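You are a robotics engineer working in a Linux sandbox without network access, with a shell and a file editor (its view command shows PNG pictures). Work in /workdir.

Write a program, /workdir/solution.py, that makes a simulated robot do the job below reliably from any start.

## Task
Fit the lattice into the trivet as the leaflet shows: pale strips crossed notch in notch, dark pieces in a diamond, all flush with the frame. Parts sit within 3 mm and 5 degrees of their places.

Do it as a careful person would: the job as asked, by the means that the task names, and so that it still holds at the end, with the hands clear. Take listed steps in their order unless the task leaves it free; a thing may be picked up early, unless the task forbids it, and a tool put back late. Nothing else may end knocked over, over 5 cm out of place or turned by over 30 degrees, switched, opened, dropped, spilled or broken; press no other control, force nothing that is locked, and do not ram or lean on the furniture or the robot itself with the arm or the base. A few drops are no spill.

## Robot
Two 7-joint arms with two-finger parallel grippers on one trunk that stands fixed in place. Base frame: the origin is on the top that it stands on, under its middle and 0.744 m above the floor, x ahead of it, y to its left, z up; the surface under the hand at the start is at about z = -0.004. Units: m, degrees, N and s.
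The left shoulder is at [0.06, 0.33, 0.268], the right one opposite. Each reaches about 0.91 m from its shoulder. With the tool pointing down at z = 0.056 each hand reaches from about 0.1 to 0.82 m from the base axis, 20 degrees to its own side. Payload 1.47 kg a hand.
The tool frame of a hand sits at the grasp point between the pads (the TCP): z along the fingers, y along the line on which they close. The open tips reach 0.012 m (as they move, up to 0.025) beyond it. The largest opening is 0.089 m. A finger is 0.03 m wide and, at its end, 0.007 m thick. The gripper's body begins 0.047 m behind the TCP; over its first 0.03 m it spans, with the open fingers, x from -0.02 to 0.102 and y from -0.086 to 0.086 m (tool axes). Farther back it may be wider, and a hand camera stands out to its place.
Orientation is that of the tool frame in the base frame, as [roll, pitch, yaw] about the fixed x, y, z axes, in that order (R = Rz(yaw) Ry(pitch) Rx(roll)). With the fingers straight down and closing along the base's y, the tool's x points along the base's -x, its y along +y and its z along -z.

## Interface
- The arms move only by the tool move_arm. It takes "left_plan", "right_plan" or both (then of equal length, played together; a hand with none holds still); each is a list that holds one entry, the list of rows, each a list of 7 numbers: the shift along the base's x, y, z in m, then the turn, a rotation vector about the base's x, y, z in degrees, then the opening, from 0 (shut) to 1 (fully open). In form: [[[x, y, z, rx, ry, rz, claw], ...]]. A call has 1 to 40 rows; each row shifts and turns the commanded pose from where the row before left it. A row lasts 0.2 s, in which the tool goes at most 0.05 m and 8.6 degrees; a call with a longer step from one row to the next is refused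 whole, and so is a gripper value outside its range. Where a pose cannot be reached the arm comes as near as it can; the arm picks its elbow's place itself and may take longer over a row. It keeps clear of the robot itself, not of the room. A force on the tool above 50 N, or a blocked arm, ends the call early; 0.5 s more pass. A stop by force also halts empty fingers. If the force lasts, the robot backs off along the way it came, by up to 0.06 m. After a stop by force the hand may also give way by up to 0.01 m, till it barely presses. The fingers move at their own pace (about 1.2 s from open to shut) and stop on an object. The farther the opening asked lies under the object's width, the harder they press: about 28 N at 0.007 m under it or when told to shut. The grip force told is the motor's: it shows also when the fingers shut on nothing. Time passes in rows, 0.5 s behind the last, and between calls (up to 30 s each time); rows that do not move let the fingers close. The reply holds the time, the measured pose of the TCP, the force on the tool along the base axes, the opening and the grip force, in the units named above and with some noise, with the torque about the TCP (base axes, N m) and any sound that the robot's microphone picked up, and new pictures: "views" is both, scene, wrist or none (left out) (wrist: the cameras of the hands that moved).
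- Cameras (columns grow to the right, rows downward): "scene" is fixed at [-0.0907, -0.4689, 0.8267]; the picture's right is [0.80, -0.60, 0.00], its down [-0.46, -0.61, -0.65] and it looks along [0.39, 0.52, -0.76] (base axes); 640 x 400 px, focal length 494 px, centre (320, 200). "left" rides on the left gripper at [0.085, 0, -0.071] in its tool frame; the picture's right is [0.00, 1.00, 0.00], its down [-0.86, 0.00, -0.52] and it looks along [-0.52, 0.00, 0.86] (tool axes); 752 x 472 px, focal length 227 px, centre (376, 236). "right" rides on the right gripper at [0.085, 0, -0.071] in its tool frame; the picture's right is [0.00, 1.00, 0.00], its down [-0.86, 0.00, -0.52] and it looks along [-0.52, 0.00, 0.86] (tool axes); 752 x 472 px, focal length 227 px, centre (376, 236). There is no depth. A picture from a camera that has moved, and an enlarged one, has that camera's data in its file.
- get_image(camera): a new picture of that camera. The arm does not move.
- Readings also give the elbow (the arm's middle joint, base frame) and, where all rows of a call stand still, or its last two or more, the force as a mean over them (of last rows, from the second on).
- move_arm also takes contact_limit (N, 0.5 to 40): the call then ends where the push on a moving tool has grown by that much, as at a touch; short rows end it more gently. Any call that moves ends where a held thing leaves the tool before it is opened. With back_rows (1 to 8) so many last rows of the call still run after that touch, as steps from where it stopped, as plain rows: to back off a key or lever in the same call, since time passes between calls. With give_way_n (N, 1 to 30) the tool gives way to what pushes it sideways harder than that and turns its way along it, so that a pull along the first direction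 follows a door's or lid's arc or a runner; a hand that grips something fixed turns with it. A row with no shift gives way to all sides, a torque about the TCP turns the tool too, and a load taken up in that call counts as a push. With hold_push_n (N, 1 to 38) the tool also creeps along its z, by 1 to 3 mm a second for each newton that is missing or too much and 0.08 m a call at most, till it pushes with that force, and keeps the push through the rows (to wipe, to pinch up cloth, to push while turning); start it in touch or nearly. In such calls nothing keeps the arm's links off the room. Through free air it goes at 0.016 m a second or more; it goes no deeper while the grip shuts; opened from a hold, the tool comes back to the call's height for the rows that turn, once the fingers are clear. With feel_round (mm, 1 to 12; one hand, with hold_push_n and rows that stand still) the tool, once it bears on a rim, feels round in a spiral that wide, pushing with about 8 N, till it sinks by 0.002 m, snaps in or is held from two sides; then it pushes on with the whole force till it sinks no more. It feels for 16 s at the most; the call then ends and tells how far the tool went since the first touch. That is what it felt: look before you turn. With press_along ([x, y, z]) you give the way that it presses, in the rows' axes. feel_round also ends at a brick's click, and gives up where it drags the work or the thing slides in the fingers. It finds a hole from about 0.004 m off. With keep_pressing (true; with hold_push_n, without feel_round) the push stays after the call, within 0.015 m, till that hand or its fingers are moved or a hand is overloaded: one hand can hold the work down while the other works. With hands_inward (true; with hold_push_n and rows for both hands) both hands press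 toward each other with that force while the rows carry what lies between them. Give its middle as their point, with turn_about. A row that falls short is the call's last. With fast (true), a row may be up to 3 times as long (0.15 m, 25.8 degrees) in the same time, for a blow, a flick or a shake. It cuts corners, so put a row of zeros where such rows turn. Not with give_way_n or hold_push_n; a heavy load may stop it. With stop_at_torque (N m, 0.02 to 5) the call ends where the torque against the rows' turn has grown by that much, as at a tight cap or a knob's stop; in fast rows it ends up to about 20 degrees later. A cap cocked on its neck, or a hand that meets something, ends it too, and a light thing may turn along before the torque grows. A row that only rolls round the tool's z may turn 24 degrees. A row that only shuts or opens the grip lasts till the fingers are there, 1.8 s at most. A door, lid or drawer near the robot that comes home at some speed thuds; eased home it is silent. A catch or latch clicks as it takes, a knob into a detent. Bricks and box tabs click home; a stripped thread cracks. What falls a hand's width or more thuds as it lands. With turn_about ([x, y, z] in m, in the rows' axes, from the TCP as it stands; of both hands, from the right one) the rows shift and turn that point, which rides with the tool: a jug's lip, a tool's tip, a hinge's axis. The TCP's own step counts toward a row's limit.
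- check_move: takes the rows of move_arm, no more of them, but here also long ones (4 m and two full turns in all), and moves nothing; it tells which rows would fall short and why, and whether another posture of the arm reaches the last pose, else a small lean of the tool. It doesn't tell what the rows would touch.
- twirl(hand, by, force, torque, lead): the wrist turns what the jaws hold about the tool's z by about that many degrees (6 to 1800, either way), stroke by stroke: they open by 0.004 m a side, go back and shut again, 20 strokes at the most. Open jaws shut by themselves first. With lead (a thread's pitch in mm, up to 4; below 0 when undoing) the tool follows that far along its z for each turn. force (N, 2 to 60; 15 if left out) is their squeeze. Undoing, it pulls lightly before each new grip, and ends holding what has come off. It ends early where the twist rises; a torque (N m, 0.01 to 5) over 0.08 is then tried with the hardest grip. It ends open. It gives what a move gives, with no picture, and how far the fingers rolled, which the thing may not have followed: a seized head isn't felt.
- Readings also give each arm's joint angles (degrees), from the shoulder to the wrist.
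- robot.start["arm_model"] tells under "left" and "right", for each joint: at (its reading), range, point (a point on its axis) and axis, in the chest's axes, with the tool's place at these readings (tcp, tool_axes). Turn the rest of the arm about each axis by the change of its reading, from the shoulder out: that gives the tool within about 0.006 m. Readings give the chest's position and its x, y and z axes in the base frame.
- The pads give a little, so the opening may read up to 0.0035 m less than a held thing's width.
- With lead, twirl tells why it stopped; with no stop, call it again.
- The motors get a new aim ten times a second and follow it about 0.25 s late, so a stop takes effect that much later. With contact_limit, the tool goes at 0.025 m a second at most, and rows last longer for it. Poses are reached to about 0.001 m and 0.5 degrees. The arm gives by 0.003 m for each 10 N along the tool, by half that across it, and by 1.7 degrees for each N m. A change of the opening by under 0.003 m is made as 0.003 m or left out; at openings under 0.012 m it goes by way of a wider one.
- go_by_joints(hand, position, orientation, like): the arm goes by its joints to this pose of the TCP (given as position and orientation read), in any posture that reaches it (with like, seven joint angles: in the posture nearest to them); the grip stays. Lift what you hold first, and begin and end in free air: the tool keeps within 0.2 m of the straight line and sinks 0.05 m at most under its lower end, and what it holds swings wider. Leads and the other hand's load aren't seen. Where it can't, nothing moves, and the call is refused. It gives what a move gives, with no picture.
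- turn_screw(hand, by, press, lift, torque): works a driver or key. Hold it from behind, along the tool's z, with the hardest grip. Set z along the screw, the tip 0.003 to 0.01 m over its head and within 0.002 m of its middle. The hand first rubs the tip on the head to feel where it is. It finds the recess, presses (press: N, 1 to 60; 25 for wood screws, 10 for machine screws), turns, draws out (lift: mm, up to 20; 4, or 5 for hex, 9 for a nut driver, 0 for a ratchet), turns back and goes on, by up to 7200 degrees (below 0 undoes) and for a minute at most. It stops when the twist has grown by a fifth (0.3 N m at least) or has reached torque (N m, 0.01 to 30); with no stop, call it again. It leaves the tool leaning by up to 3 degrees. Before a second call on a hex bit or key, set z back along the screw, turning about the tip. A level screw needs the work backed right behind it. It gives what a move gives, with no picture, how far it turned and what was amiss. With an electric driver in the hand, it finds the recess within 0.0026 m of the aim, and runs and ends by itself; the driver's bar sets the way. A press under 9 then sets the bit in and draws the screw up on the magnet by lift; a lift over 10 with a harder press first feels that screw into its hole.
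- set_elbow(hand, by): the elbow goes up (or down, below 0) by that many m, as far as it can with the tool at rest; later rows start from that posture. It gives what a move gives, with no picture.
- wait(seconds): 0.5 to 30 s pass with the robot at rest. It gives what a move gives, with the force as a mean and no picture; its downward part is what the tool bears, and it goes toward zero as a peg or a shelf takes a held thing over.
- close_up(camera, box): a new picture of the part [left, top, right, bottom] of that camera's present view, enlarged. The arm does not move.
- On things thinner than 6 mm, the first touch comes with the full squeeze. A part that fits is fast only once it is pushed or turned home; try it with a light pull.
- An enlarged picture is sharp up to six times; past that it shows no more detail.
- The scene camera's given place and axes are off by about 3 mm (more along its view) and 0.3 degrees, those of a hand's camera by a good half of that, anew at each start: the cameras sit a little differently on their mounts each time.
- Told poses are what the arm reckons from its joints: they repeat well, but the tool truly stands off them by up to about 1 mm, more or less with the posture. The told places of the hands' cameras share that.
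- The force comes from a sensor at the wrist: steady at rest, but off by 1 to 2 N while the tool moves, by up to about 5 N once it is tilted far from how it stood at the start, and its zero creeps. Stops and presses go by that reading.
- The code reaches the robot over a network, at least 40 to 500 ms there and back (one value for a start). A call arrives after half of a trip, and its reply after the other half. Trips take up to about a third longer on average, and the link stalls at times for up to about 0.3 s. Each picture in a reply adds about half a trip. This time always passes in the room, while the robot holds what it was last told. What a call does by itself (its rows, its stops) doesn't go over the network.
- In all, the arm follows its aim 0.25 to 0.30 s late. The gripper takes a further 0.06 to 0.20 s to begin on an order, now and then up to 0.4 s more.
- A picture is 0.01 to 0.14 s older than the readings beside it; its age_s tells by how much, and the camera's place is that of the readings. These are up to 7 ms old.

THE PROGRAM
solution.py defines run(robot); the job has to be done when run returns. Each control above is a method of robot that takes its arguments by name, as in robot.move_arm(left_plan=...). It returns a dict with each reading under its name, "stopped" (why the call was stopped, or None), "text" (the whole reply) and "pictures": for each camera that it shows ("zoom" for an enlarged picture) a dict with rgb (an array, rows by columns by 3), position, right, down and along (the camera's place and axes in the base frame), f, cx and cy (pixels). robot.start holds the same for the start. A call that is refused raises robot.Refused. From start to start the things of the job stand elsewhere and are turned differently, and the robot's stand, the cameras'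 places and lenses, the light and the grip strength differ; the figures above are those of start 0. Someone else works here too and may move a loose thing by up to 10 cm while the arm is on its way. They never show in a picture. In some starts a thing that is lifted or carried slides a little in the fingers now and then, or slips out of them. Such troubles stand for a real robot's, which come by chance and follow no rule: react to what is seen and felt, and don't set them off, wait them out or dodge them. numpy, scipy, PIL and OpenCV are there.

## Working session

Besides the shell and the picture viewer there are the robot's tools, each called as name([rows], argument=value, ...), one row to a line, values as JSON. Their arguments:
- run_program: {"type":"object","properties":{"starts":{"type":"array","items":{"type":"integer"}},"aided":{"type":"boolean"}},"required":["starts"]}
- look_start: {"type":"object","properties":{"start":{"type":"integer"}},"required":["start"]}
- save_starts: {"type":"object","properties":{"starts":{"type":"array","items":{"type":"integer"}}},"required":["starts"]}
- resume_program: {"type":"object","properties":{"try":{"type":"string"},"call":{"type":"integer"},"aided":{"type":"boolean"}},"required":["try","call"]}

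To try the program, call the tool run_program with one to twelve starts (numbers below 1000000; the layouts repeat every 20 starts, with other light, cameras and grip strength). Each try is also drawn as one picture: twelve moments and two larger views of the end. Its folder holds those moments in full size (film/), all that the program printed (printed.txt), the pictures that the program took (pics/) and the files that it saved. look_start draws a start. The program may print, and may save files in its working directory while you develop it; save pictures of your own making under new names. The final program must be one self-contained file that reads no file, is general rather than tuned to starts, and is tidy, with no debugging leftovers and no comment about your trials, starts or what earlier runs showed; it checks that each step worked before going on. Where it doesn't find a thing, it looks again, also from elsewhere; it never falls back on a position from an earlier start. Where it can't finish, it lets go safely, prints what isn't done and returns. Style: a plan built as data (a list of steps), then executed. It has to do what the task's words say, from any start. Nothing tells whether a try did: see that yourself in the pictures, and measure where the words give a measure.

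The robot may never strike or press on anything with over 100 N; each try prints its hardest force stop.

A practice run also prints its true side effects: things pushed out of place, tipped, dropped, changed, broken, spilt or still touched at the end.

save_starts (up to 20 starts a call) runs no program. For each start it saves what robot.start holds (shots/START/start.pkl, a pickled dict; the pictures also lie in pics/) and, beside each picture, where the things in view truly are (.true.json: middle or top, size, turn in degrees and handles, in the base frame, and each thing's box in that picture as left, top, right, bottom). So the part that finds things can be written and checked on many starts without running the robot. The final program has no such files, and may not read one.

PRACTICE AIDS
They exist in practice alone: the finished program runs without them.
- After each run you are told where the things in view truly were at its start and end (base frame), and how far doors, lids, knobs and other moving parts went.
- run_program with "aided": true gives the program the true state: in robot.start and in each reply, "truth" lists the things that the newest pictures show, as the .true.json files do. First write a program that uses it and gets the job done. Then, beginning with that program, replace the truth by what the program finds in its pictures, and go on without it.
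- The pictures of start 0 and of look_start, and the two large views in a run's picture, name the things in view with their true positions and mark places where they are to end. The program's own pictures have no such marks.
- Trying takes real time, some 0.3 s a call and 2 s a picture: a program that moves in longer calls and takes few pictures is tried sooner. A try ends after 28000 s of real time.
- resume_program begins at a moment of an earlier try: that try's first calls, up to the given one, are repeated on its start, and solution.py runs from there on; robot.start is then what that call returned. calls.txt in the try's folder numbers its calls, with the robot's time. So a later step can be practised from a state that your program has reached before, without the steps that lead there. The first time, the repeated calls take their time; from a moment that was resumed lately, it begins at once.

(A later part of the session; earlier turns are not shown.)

run_program(starts=[22,26,27,28,29,30,31,33,34,35])

```text
start 22: the program crashed; ended at 135 s after 71 calls; force stops 0; side effects: lattice strip1 is still touched; picture: runs/021_start22/film.png
truly, at the start (base frame, m): notched strip middle [0.39, 0.16, 0.017], turned 2.0 degrees; notched strip middle [0.344, 0.253, 0.018], turned 2.0 degrees; notched strip middle [0.27, 0.121, 0.016], turned 4.0 degrees; notched strip middle [0.343, 0.284, 0.018], turned 2.0 degrees; notched strip middle [0.345, 0.221, 0.018], turned 2.0 degrees; notched strip middle [0.342, 0.316, 0.018], turned 2.0 degrees; pointed piece middle [0.388, -0.135, 0.016], turned -179.0 degrees; pointed piece middle [0.452, -0.203, 0.016], turned -12.0 degrees; pointed piece middle [0.494, -0.323, 0.016], turned 162.0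 degrees; pointed piece middle [0.347, -0.345, 0.016], turned 171.0 degrees; pointed piece middle [0.368, -0.199, 0.016], turned -81.0 degrees; pointed piece middle [0.487, 0.002, 0.016], turned -79.0 degrees; pointed piece middle [0.412, -0.36, 0.016], turned 119.0 degrees; pointed piece middle [0.489, -0.253, 0.016], turned 179.0 degrees; lattice frame middle [0.353, -0.003, 0.018], turned -88.0 degrees; blue jig board middle [0.353, -0.003, 0.007], turned -88.0 degrees
truly, at the end (base frame, m): notched strip middle [0.4, -0.002, 0.021], turned -88.0 degrees; notched strip middle [0.344, 0.253, 0.018], turned 2.0 degrees; notched strip middle [0.27, 0.121, 0.016], turned 4.0 degrees; notched strip middle [0.343, 0.284, 0.018], turned 2.0 degrees; notched strip middle [0.345, 0.221, 0.018], turned 2.0 degrees; notched strip middle [0.342, 0.316, 0.018], turned 2.0 degrees; pointed piece middle [0.388, -0.135, 0.016], turned -179.0 degrees; pointed piece middle [0.452, -0.203, 0.016], turned -12.0 degrees; pointed piece middle [0.494, -0.324, 0.016], turned 162.0 degrees; pointed piece middle [0.347, -0.345, 0.016], turned 171.0 degrees; pointed piece middle [0.368, -0.199, 0.016], turned -81.0 degrees; pointed piece middle [0.487, 0.002, 0.016], turned -79.0 degrees; pointed piece middle [0.412, -0.36, 0.016], turned 119.0 degrees; pointed piece middle [0.489, -0.253, 0.016], turned 179.0 degrees; lattice frame middle [0.354, -0.003, 0.018], turned -88.0 degrees; blue jig board middle [0.353, -0.003, 0.007], turned -88.0 degrees
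Traceback (most recent call last):
  File "solution.py", line 1319, in run
    _run(rec)
    ~~~~^^^^^
  File "solution.py", line 1260, in run
    job.fit(step)
    ~~~~~~~^^^^^^
  File "solution.py", line 1243, in fit
    return self.attempt(step)
           ~~~~~~~~~~~~^^^^^^
  File "solution.py", line 1237, in attempt
    self.insert(hand, step)
    ~~~~~~~~~~~^^^^^^^^^^^^
  File "solution.py", line 1158, in insert
    hand.let_go(NARROW_OPENING)
    ^^^^^^^^^^^
AttributeError: 'Hand' object has no attribute 'let_go'

start 26: the program crashed; ended at 198 s after 100 calls; force stops 0; side effects: lattice strip1 is still touched; picture: runs/021_start26/film.png
truly, at the start (base frame, m): notched strip middle [0.399, 0.171, 0.02], turned -5.0 degrees; notched strip middle [0.408, 0.267, 0.02], turned -5.0 degrees; notched strip middle [0.402, 0.203, 0.02], turned -5.0 degrees; notched strip middle [0.411, 0.3, 0.02], turned -5.0 degrees; notched strip middle [0.405, 0.235, 0.02], turned -5.0 degrees; notched strip middle [0.414, 0.332, 0.02], turned -5.0 degrees; pointed piece middle [0.384, -0.157, 0.018], turned -147.0 degrees; pointed piece middle [0.3, -0.146, 0.018], turned 176.0 degrees; pointed piece middle [0.314, -0.329, 0.018], turned -175.0 degrees; pointed piece middle [0.314, -0.292, 0.02], turned -5.0 degrees; pointed piece middle [0.492, -0.145, 0.018], turned 168.0 degrees; pointed piece middle [0.375, -0.212, 0.018], turned -165.0 degrees; pointed piece middle [0.452, -0.265, 0.018], turned 113.0 degrees; pointed piece middle [0.317, -0.374, 0.018], turned 65.0 degrees; lattice frame middle [0.384, 0.004, 0.02], turned -95.0 degrees; blue jig board middle [0.384, 0.004, 0.008], turned -95.0 degrees
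truly, at the end (base frame, m): notched strip middle [0.432, 0.0, 0.023], turned -95.0 degrees; notched strip middle [0.408, 0.267, 0.02], turned -5.0 degrees; notched strip middle [0.402, 0.203, 0.02], turned -5.0 degrees; notched strip middle [0.411, 0.3, 0.02], turned -5.0 degrees; notched strip middle [0.405, 0.235, 0.02], turned -5.0 degrees; notched strip middle [0.414, 0.332, 0.02], turned -5.0 degrees; pointed piece middle [0.384, -0.157, 0.018], turned -147.0 degrees; pointed piece middle [0.3, -0.146, 0.018], turned 176.0 degrees; pointed piece middle [0.314, -0.329, 0.018], turned -175.0 degrees; pointed piece middle [0.314, -0.292, 0.02], turned -5.0 degrees; pointed piece middle [0.492, -0.145, 0.018], turned 168.0 degrees; pointed piece middle [0.375, -0.212, 0.018], turned -165.0 degrees; pointed piece middle [0.452, -0.265, 0.018], turned 113.0 degrees; pointed piece middle [0.317, -0.374, 0.018], turned 65.0 degrees; lattice frame middle [0.385, 0.004, 0.02], turned -95.0 degrees; blue jig board middle [0.384, 0.004, 0.008], turned -95.0 degrees
Traceback (most recent call last):
  File "solution.py", line 1319, in run
    _run(rec)
    ~~~~^^^^^
  File "solution.py", line 1260, in run
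    job.fit(step)
    ~~~~~~~^^^^^^
  File "solution.py", line 1243, in fit
    return self.attempt(step)
           ~~~~~~~~~~~~^^^^^^
  File "solution.py", line 1237, in attempt
    self.insert(hand, step)
    ~~~~~~~~~~~^^^^^^^^^^^^
  File "solution.py", line 1158, in insert
    hand.let_go(NARROW_OPENING)
    ^^^^^^^^^^^
AttributeError: 'Hand' object has no attribute 'let_go'

start 27: the program crashed; ended at 118 s after 71 calls; force stops 0; side effects: lattice strip1 is still touched; picture: runs/021_start27/film.png
truly, at the start (base frame, m): notched strip middle [0.37, 0.086, 0.019], turned -2.0 degrees; notched strip middle [0.374, 0.185, 0.019], turned -2.0 degrees; notched strip middle [0.371, 0.119, 0.019], turned -2.0 degrees; notched strip middle [0.376, 0.218, 0.019], turned -2.0 degrees; notched strip middle [0.373, 0.152, 0.019], turned -2.0 degrees; notched strip middle [0.377, 0.25, 0.019], turned -2.0 degrees; pointed piece middle [0.364, -0.235, 0.017], turned -130.0 degrees; pointed piece middle [0.31, -0.304, 0.019], turned -2.0 degrees; pointed piece middle [0.448, -0.319, 0.017], turned -17.0 degrees; pointed piece middle [0.476, -0.385, 0.017], turned 140.0 degrees; pointed piece middle [0.465, -0.235, 0.017], turned 137.0 degrees; pointed piece middle [0.281, -0.228, 0.017], turned 93.0 degrees; pointed piece middle [0.297, -0.428, 0.017], turned -5.0 degrees; pointed piece middle [0.364, -0.342, 0.017], turned -31.0 degrees; lattice frame middle [0.363, -0.082, 0.019], turned -92.0 degrees; blue jig board middle [0.363, -0.082, 0.007], turned -92.0 degrees
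truly, at the end (base frame, m): notched strip middle [0.412, -0.084, 0.022], turned -92.0 degrees; notched strip middle [0.374, 0.185, 0.019], turned -2.0 degrees; notched strip middle [0.371, 0.119, 0.019], turned -2.0 degrees; notched strip middle [0.376, 0.218, 0.019], turned -2.0 degrees; notched strip middle [0.373, 0.152, 0.019], turned -2.0 degrees; notched strip middle [0.377, 0.25, 0.019], turned -2.0 degrees; pointed piece middle [0.364, -0.235, 0.017], turned -130.0 degrees; pointed piece middle [0.31, -0.304, 0.019], turned -2.0 degrees; pointed piece middle [0.448, -0.319, 0.017], turned -17.0 degrees; pointed piece middle [0.476, -0.385, 0.017], turned 140.0 degrees; pointed piece middle [0.465, -0.235, 0.017], turned 137.0 degrees; pointed piece middle [0.281, -0.228, 0.017], turned 93.0 degrees; pointed piece middle [0.297, -0.428, 0.017], turned -5.0 degrees; pointed piece middle [0.364, -0.342, 0.017], turned -31.0 degrees; lattice frame middle [0.363, -0.082, 0.019], turned -92.0 degrees; blue jig board middle [0.363, -0.082, 0.007], turned -92.0 degrees
Traceback (most recent call last):
  File "solution.py", line 1319, in run
    _run(rec)
    ~~~~^^^^^
  File "solution.py", line 1260, in run
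    job.fit(step)
    ~~~~~~~^^^^^^
  File "solution.py", line 1243, in fit
    return self.attempt(step)
           ~~~~~~~~~~~~^^^^^^
  File "solution.py", line 1237, in attempt
    self.insert(hand, step)
    ~~~~~~~~~~~^^^^^^^^^^^^
  File "solution.py", line 1158, in insert
    hand.let_go(NARROW_OPENING)
    ^^^^^^^^^^^
AttributeError: 'Hand' object has no attribute 'let_go'

start 28: the program crashed; ended at 11 s after 5 calls; force stops 0; side effects: none; picture: runs/021_start28/film.png
truly, at the start (base frame, m): notched strip middle [0.466, 0.1, 0.021], turned -175.0 degrees; notched strip middle [0.406, 0.235, 0.023], turned -7.0 degrees; notched strip middle [0.398, 0.169, 0.023], turned -7.0 degrees; notched strip middle [0.41, 0.267, 0.023], turned -7.0 degrees; notched strip middle [0.402, 0.202, 0.023], turned -7.0 degrees; notched strip middle [0.414, 0.3, 0.023], turned -7.0 degrees; pointed piece middle [0.287, -0.164, 0.021], turned 147.0 degrees; pointed piece middle [0.303, -0.248, 0.023], turned -7.0 degrees; pointed piece middle [0.358, -0.374, 0.021], turned 143.0 degrees; pointed piece middle [0.29, -0.386, 0.021], turned -28.0 degrees; pointed piece middle [0.469, -0.204, 0.021], turned -50.0 degrees; pointed piece middle [0.401, -0.178, 0.021], turned -146.0 degrees; pointed piece middle [0.468, -0.371, 0.021], turned 2.0 degrees; pointed piece middle [0.41, -0.386, 0.021], turned 103.0 degrees; lattice frame middle [0.374, -0.031, 0.024], turned -97.0 degrees; blue jig board middle [0.374, -0.031, 0.012], turned -97.0 degrees
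truly, at the end (base frame, m): notched strip middle [0.466, 0.1, 0.021], turned -175.0 degrees; notched strip middle [0.406, 0.235, 0.023], turned -7.0 degrees; notched strip middle [0.398, 0.169, 0.023], turned -7.0 degrees; notched strip middle [0.41, 0.267, 0.023], turned -7.0 degrees; notched strip middle [0.402, 0.202, 0.023], turned -7.0 degrees; notched strip middle [0.414, 0.3, 0.023], turned -7.0 degrees; pointed piece middle [0.287, -0.164, 0.021], turned 147.0 degrees; pointed piece middle [0.303, -0.248, 0.023], turned -7.0 degrees; pointed piece middle [0.358, -0.374, 0.021], turned 143.0 degrees; pointed piece middle [0.29, -0.386, 0.021], turned -28.0 degrees; pointed piece middle [0.469, -0.204, 0.021], turned -50.0 degrees; pointed piece middle [0.401, -0.178, 0.021], turned -146.0 degrees; pointed piece middle [0.468, -0.371, 0.021], turned 2.0 degrees; pointed piece middle [0.41, -0.386, 0.021], turned 103.0 degrees; lattice frame middle [0.374, -0.031, 0.024], turned -97.0 degrees; blue jig board middle [0.374, -0.031, 0.012], turned -97.0 degrees
Traceback (most recent call last):
  File "solution.py", line 1319, in run
    _run(rec)
    ~~~~^^^^^
  File "solution.py", line 1255, in run
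    job.calibrate(hand)
    ~~~~~~~~~~~~~^^^^^^
  File "solution.py", line 907, in calibrate
    guess, unit, views = self.find_frame(hand)
                         ~~~~~~~~~~~~~~~^^^^^^
  File "solution.py", line 897, in find_frame
    hand.go(pointing_down(carry(guess @ nudge(fit.step), (0, 0, 0.17)), 0))
    ~~~~~~~^^^^^^^^^^^^^^^^^^^^^^^^^^^^^^^^^^^^^^^^^^^^^^^^^^^^^^^^^^^^^^^^
  File "solution.py", line 776, in go
    raise Failed(f"the {self.side} hand did not get where it should")
<run_path>.Failed: the right hand did not get where it should

start 29: the program crashed; ended at 118 s after 71 calls; force stops 0; side effects: lattice strip1 is still touched; picture: runs/021_start29/film.png
truly, at the start (base frame, m): notched strip middle [0.387, 0.169, 0.015], turned -2.0 degrees; notched strip middle [0.391, 0.269, 0.015], turned -2.0 degrees; notched strip middle [0.388, 0.202, 0.015], turned -2.0 degrees; notched strip middle [0.392, 0.302, 0.015], turned -2.0 degrees; notched strip middle [0.39, 0.236, 0.015], turned -2.0 degrees; notched strip middle [0.393, 0.336, 0.015], turned -2.0 degrees; pointed piece middle [0.366, -0.171, 0.013], turned 83.0 degrees; pointed piece middle [0.495, -0.158, 0.013], turned 165.0 degrees; pointed piece middle [0.487, -0.27, 0.013], turned 10.0 degrees; pointed piece middle [0.327, -0.31, 0.015], turned -2.0 degrees; pointed piece middle [0.429, -0.19, 0.015], turned -2.0 degrees; pointed piece middle [0.428, -0.231, 0.015], turned -2.0 degrees; pointed piece middle [0.391, -0.363, 0.013], turned 38.0 degrees; pointed piece middle [0.466, -0.339, 0.013], turned 175.0 degrees; lattice frame middle [0.382, -0.002, 0.015], turned -92.0 degrees; blue jig board middle [0.382, -0.002, 0.003], turned -92.0 degrees
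truly, at the end (base frame, m): notched strip middle [0.431, -0.005, 0.017], turned -92.0 degrees; notched strip middle [0.391, 0.269, 0.015], turned -2.0 degrees; notched strip middle [0.388, 0.202, 0.015], turned -2.0 degrees; notched strip middle [0.392, 0.302, 0.015], turned -2.0 degrees; notched strip middle [0.39, 0.236, 0.015], turned -2.0 degrees; notched strip middle [0.393, 0.336, 0.015], turned -2.0 degrees; pointed piece middle [0.366, -0.171, 0.013], turned 83.0 degrees; pointed piece middle [0.495, -0.158, 0.013], turned 165.0 degrees; pointed piece middle [0.487, -0.27, 0.013], turned 10.0 degrees; pointed piece middle [0.327, -0.31, 0.015], turned -2.0 degrees; pointed piece middle [0.429, -0.19, 0.015], turned -2.0 degrees; pointed piece middle [0.428, -0.231, 0.015], turned -2.0 degrees; pointed piece middle [0.391, -0.363, 0.013], turned 38.0 degrees; pointed piece middle [0.466, -0.339, 0.013], turned 175.0 degrees; lattice frame middle [0.381, -0.003, 0.015], turned -92.0 degrees; blue jig board middle [0.382, -0.002, 0.003], turned -92.0 degrees
Traceback (most recent call last):
  File "solution.py", line 1319, in run
    _run(rec)
    ~~~~^^^^^
  File "solution.py", line 1260, in run
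    job.fit(step)
    ~~~~~~~^^^^^^
  File "solution.py", line 1243, in fit
    return self.attempt(step)
           ~~~~~~~~~~~~^^^^^^
  File "solution.py", line 1237, in attempt
    self.insert(hand, step)
    ~~~~~~~~~~~^^^^^^^^^^^^
  File "solution.py", line 1158, in insert
    hand.let_go(NARROW_OPENING)
    ^^^^^^^^^^^
AttributeError: 'Hand' object has no attribute 'let_go'

start 30: the program crashed; ended at 108 s after 71 calls; force stops 0; side effects: lattice strip1 is still touched; picture: runs/021_start30/film.png
truly, at the start (base frame, m): notched strip middle [0.299, 0.205, 0.012], turned 7.0 degrees; notched strip middle [0.288, 0.299, 0.012], turned 7.0 degrees; notched strip middle [0.296, 0.237, 0.012], turned 7.0 degrees; notched strip middle [0.285, 0.33, 0.012], turned 7.0 degrees; notched strip middle [0.292, 0.268, 0.012], turned 7.0 degrees; notched strip middle [0.281, 0.362, 0.012], turned 7.0 degrees; pointed piece middle [0.349, -0.125, 0.01], turned -105.0 degrees; pointed piece middle [0.257, -0.12, 0.01], turned 99.0 degrees; pointed piece middle [0.345, -0.244, 0.011], turned 13.0 degrees; pointed piece middle [0.388, -0.314, 0.01], turned -137.0 degrees; pointed piece middle [0.448, 0.081, 0.01], turned -62.0 degrees; pointed piece middle [0.458, -0.1, 0.01], turned -104.0 degrees; pointed piece middle [0.486, -0.18, 0.01], turned -163.0 degrees; pointed piece middle [0.492, -0.267, 0.01], turned 164.0 degrees; lattice frame middle [0.318, 0.044, 0.013], turned -83.0 degrees; lattice trivet leaflet middle [0.591, 0.073, 0.123], turned -82.0 degrees
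truly, at the end (base frame, m): notched strip middle [0.364, 0.05, 0.015], turned -83.0 degrees; notched strip middle [0.288, 0.299, 0.012], turned 7.0 degrees; notched strip middle [0.296, 0.237, 0.012], turned 7.0 degrees; notched strip middle [0.285, 0.33, 0.012], turned 7.0 degrees; notched strip middle [0.292, 0.268, 0.012], turned 7.0 degrees; notched strip middle [0.281, 0.362, 0.012], turned 7.0 degrees; pointed piece middle [0.349, -0.125, 0.01], turned -105.0 degrees; pointed piece middle [0.257, -0.12, 0.01], turned 99.0 degrees; pointed piece middle [0.345, -0.244, 0.011], turned 13.0 degrees; pointed piece middle [0.388, -0.314, 0.01], turned -137.0 degrees; pointed piece middle [0.448, 0.081, 0.01], turned -62.0 degrees; pointed piece middle [0.458, -0.1, 0.01], turned -104.0 degrees; pointed piece middle [0.486, -0.18, 0.01], turned -163.0 degrees; pointed piece middle [0.492, -0.267, 0.01], turned 164.0 degrees; lattice frame middle [0.318, 0.045, 0.013], turned -83.0 degrees; blue jig board middle [0.318, 0.044, 0.001], turned -83.0 degrees
Traceback (most recent call last):
  File "solution.py", line 1319, in run
    _run(rec)
    ~~~~^^^^^
  File "solution.py", line 1260, in run
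    job.fit(step)
    ~~~~~~~^^^^^^
  File "solution.py", line 1243, in fit
    return self.attempt(step)
           ~~~~~~~~~~~~^^^^^^
  File "solution.py", line 1237, in attempt
    self.insert(hand, step)
    ~~~~~~~~~~~^^^^^^^^^^^^
  File "solution.py", line 1158, in insert
    hand.let_go(NARROW_OPENING)
    ^^^^^^^^^^^
AttributeError: 'Hand' object has no attribute 'let_go'

start 31: the program crashed; ended at 142 s after 71 calls; force stops 0; side effects: lattice strip1 is still touched; picture: runs/021_start31/film.png
truly, at the start (base frame, m): notched strip middle [0.343, 0.191, 0.02], turned 4.0 degrees; notched strip middle [0.336, 0.286, 0.02], turned 4.0 degrees; notched strip middle [0.341, 0.223, 0.02], turned 4.0 degrees; notched strip middle [0.334, 0.318, 0.02], turned 4.0 degrees; notched strip middle [0.338, 0.255, 0.02], turned 4.0 degrees; notched strip middle [0.332, 0.35, 0.02], turned 4.0 degrees; pointed piece middle [0.325, -0.152, 0.02], turned 4.0 degrees; pointed piece middle [0.489, -0.109, 0.018], turned 50.0 degrees; pointed piece middle [0.485, -0.213, 0.018], turned -110.0 degrees; pointed piece middle [0.452, -0.334, 0.018], turned -4.0 degrees; pointed piece middle [0.419, -0.145, 0.02], turned 4.0 degrees; pointed piece middle [0.422, -0.184, 0.02], turned 4.0 degrees; pointed piece middle [0.362, -0.318, 0.018], turned -88.0 degrees; pointed piece middle [0.436, -0.3, 0.018], turned 175.0 degrees; lattice trivet leaflet middle [0.632, 0.045, 0.13], turned -87.0 degrees; lattice frame middle [0.355, 0.028, 0.021], turned -86.0 degrees
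truly, at the end (base frame, m): notched strip middle [0.402, 0.032, 0.023], turned -86.0 degrees; notched strip middle [0.336, 0.286, 0.02], turned 4.0 degrees; notched strip middle [0.341, 0.223, 0.02], turned 4.0 degrees; notched strip middle [0.334, 0.318, 0.02], turned 4.0 degrees; notched strip middle [0.338, 0.255, 0.02], turned 4.0 degrees; notched strip middle [0.332, 0.35, 0.02], turned 4.0 degrees; pointed piece middle [0.325, -0.152, 0.02], turned 4.0 degrees; pointed piece middle [0.489, -0.109, 0.018], turned 50.0 degrees; pointed piece middle [0.485, -0.213, 0.018], turned -110.0 degrees; pointed piece middle [0.452, -0.334, 0.018], turned -4.0 degrees; pointed piece middle [0.419, -0.145, 0.02], turned 4.0 degrees; pointed piece middle [0.422, -0.184, 0.02], turned 4.0 degrees; pointed piece middle [0.362, -0.318, 0.018], turned -88.0 degrees; pointed piece middle [0.436, -0.3, 0.018], turned 175.0 degrees; lattice frame middle [0.355, 0.028, 0.021], turned -86.0 degrees; blue jig board middle [0.355, 0.028, 0.009], turned -86.0 degrees
Traceback (most recent call last):
  File "solution.py", line 1319, in run
    _run(rec)
    ~~~~^^^^^
  File "solution.py", line 1260, in run
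    job.fit(step)
    ~~~~~~~^^^^^^
  File "solution.py", line 1243, in fit
    return self.attempt(step)
           ~~~~~~~~~~~~^^^^^^
  File "solution.py", line 1237, in attempt
    self.insert(hand, step)
    ~~~~~~~~~~~^^^^^^^^^^^^
  File "solution.py", line 1158, in insert
    hand.let_go(NARROW_OPENING)
    ^^^^^^^^^^^
AttributeError: 'Hand' object has no attribute 'let_go'

start 33: the program crashed; ended at 128 s after 71 calls; force stops 0; side effects: lattice strip1 is still touched; picture: runs/021_start33/film.png
truly, at the start (base frame, m): notched strip middle [0.33, 0.149, 0.021], turned -173.0 degrees; notched strip middle [0.324, 0.279, 0.023], turned 5.0 degrees; notched strip middle [0.33, 0.211, 0.023], turned 5.0 degrees; notched strip middle [0.321, 0.312, 0.023], turned 5.0 degrees; notched strip middle [0.327, 0.245, 0.023], turned 5.0 degrees; notched strip middle [0.318, 0.346, 0.023], turned 5.0 degrees; pointed piece middle [0.471, -0.166, 0.021], turned 70.0 degrees; pointed piece middle [0.445, -0.121, 0.021], turned -1.0 degrees; pointed piece middle [0.322, -0.373, 0.021], turned 93.0 degrees; pointed piece middle [0.382, -0.331, 0.021], turned -42.0 degrees; pointed piece middle [0.294, -0.158, 0.021], turned -125.0 degrees; pointed piece middle [0.353, -0.15, 0.021], turned -123.0 degrees; pointed piece middle [0.484, -0.338, 0.021], turned -94.0 degrees; pointed piece middle [0.448, -0.334, 0.021], turned -111.0 degrees; lattice frame middle [0.349, 0.004, 0.024], turned -85.0 degrees; blue jig board middle [0.349, 0.004, 0.011], turned -85.0 degrees
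truly, at the end (base frame, m): notched strip middle [0.398, 0.008, 0.026], turned 95.0 degrees; notched strip middle [0.324, 0.279, 0.023], turned 5.0 degrees; notched strip middle [0.33, 0.211, 0.023], turned 5.0 degrees; notched strip middle [0.321, 0.312, 0.023], turned 5.0 degrees; notched strip middle [0.327, 0.245, 0.023], turned 5.0 degrees; notched strip middle [0.318, 0.346, 0.023], turned 5.0 degrees; pointed piece middle [0.471, -0.167, 0.021], turned 70.0 degrees; pointed piece middle [0.445, -0.121, 0.021], turned -1.0 degrees; pointed piece middle [0.322, -0.373, 0.021], turned 93.0 degrees; pointed piece middle [0.382, -0.331, 0.021], turned -42.0 degrees; pointed piece middle [0.294, -0.158, 0.021], turned -125.0 degrees; pointed piece middle [0.353, -0.15, 0.021], turned -123.0 degrees; pointed piece middle [0.484, -0.338, 0.021], turned -94.0 degrees; pointed piece middle [0.448, -0.334, 0.021], turned -111.0 degrees; lattice frame middle [0.349, 0.004, 0.024], turned -85.0 degrees; blue jig board middle [0.349, 0.004, 0.011], turned -85.0 degrees
Traceback (most recent call last):
  File "solution.py", line 1319, in run
    _run(rec)
    ~~~~^^^^^
  File "solution.py", line 1260, in run
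    job.fit(step)
    ~~~~~~~^^^^^^
  File "solution.py", line 1243, in fit
    return self.attempt(step)
           ~~~~~~~~~~~~^^^^^^
  File "solution.py", line 1237, in attempt
    self.insert(hand, step)
    ~~~~~~~~~~~^^^^^^^^^^^^
  File "solution.py", line 1158, in insert
    hand.let_go(NARROW_OPENING)
    ^^^^^^^^^^^
AttributeError: 'Hand' object has no attribute 'let_go'

start 34: the program crashed; ended at 121 s after 71 calls; force stops 0; side effects: lattice strip1 is still touched; picture: runs/021_start34/film.png
truly, at the start (base frame, m): notched strip middle [0.345, 0.247, 0.021], turned 0.0 degrees; notched strip middle [0.344, 0.349, 0.021], turned 0.0 degrees; notched strip middle [0.345, 0.281, 0.021], turned 0.0 degrees; notched strip middle [0.344, 0.383, 0.021], turned 0.0 degrees; notched strip middle [0.345, 0.315, 0.021], turned 0.0 degrees; notched strip middle [0.344, 0.417, 0.021], turned 0.0 degrees; pointed piece middle [0.346, -0.065, 0.019], turned 27.0 degrees; pointed piece middle [0.451, -0.081, 0.019], turned 18.0 degrees; pointed piece middle [0.341, -0.276, 0.019], turned -130.0 degrees; pointed piece middle [0.304, -0.244, 0.021], turned 0.0 degrees; pointed piece middle [0.403, -0.118, 0.021], turned 0.0 degrees; pointed piece middle [0.403, -0.16, 0.021], turned 0.0 degrees; pointed piece middle [0.438, -0.312, 0.019], turned 54.0 degrees; pointed piece middle [0.29, -0.281, 0.019], turned -60.0 degrees; lattice trivet leaflet middle [0.632, 0.066, 0.129], turned -89.0 degrees; lattice frame middle [0.346, 0.072, 0.021], turned -90.0 degrees
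truly, at the end (base frame, m): notched strip middle [0.396, 0.073, 0.024], turned -89.0 degrees; notched strip middle [0.344, 0.349, 0.021], turned 0.0 degrees; notched strip middle [0.345, 0.281, 0.021], turned 0.0 degrees; notched strip middle [0.344, 0.383, 0.021], turned 0.0 degrees; notched strip middle [0.345, 0.315, 0.021], turned 0.0 degrees; notched strip middle [0.344, 0.417, 0.021], turned 0.0 degrees; pointed piece middle [0.346, -0.065, 0.019], turned 27.0 degrees; pointed piece middle [0.451, -0.081, 0.019], turned 18.0 degrees; pointed piece middle [0.341, -0.276, 0.019], turned -130.0 degrees; pointed piece middle [0.304, -0.244, 0.021], turned 0.0 degrees; pointed piece middle [0.403, -0.118, 0.021], turned 0.0 degrees; pointed piece middle [0.403, -0.16, 0.021], turned 0.0 degrees; pointed piece middle [0.438, -0.312, 0.019], turned 54.0 degrees; pointed piece middle [0.29, -0.281, 0.019], turned -60.0 degrees; lattice frame middle [0.346, 0.072, 0.021], turned -89.0 degrees; blue jig board middle [0.346, 0.072, 0.009], turned -90.0 degrees
truly, parts that move: veneer press platen slides from 0 (shut) to 50 (open) mm: 0 at the start, 0 to 0 on the way, 0 at the end
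Traceback (most recent call last):
  File "solution.py", line 1319, in run
    _run(rec)
    ~~~~^^^^^
  File "solution.py", line 1260, in run
    job.fit(step)
    ~~~~~~~^^^^^^
  File "solution.py", line 1243, in fit
    return self.attempt(step)
           ~~~~~~~~~~~~^^^^^^
  File "solution.py", line 1237, in attempt
    self.insert(hand, step)
    ~~~~~~~~~~~^^^^^^^^^^^^
  File "solution.py", line 1158, in insert
    hand.let_go(NARROW_OPENING)
    ^^^^^^^^^^^
AttributeError: 'Hand' object has no attribute 'let_go'

start 35: the program crashed; ended at 140 s after 81 calls; force stops 0; side effects: lattice strip2 is still touched; picture: runs/021_start35/film.png
truly, at the start (base frame, m): notched strip middle [0.369, 0.151, 0.019], turned 0.0 degrees; notched strip middle [0.363, 0.281, 0.021], turned 3.0 degrees; notched strip middle [0.366, 0.217, 0.021], turned 3.0 degrees; notched strip middle [0.361, 0.313, 0.021], turned 3.0 degrees; notched strip middle [0.364, 0.249, 0.021], turned 3.0 degrees; notched strip middle [0.359, 0.345, 0.021], turned 3.0 degrees; pointed piece middle [0.483, -0.124, 0.019], turned -169.0 degrees; pointed piece middle [0.344, -0.202, 0.021], turned 3.0 degrees; pointed piece middle [0.345, -0.321, 0.019], turned 17.0 degrees; pointed piece middle [0.348, -0.281, 0.021], turned 3.0 degrees; pointed piece middle [0.402, -0.156, 0.019], turned -69.0 degrees; pointed piece middle [0.52, -0.191, 0.019], turned 158.0 degrees; pointed piece middle [0.406, -0.264, 0.019], turned 109.0 degrees; pointed piece middle [0.523, -0.272, 0.019], turned -145.0 degrees; lattice frame middle [0.376, 0.02, 0.022], turned -87.0 degrees; lattice trivet leaflet middle [0.658, -0.034, 0.131], turned -87.0 degrees
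truly, at the end (base frame, m): notched strip middle [0.369, 0.151, 0.019], turned 0.0 degrees; notched strip middle [0.363, 0.281, 0.021], turned 3.0 degrees; notched strip middle [0.423, 0.022, 0.024], turned -87.0 degrees; notched strip middle [0.361, 0.313, 0.021], turned 3.0 degrees; notched strip middle [0.364, 0.249, 0.021], turned 3.0 degrees; notched strip middle [0.359, 0.345, 0.021], turned 3.0 degrees; pointed piece middle [0.483, -0.124, 0.019], turned -169.0 degrees; pointed piece middle [0.344, -0.202, 0.021], turned 3.0 degrees; pointed piece middle [0.345, -0.321, 0.019], turned 17.0 degrees; pointed piece middle [0.348, -0.281, 0.021], turned 3.0 degrees; pointed piece middle [0.402, -0.156, 0.019], turned -69.0 degrees; pointed piece middle [0.52, -0.191, 0.019], turned 158.0 degrees; pointed piece middle [0.406, -0.264, 0.019], turned 109.0 degrees; pointed piece middle [0.523, -0.272, 0.019], turned -145.0 degrees; lattice frame middle [0.375, 0.019, 0.022], turned -87.0 degrees; blue jig board middle [0.376, 0.019, 0.01], turned -87.0 degrees
Traceback (most recent call last):
  File "solution.py", line 1319, in run
    _run(rec)
    ~~~~^^^^^
  File "solution.py", line 1260, in run
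    job.fit(step)
    ~~~~~~~^^^^^^
  File "solution.py", line 1243, in fit
    return self.attempt(step)
           ~~~~~~~~~~~~^^^^^^
  File "solution.py", line 1237, in attempt
    self.insert(hand, step)
    ~~~~~~~~~~~^^^^^^^^^^^^
  File "solution.py", line 1158, in insert
    hand.let_go(NARROW_OPENING)
    ^^^^^^^^^^^
AttributeError: 'Hand' object has no attribute 'let_go'
```

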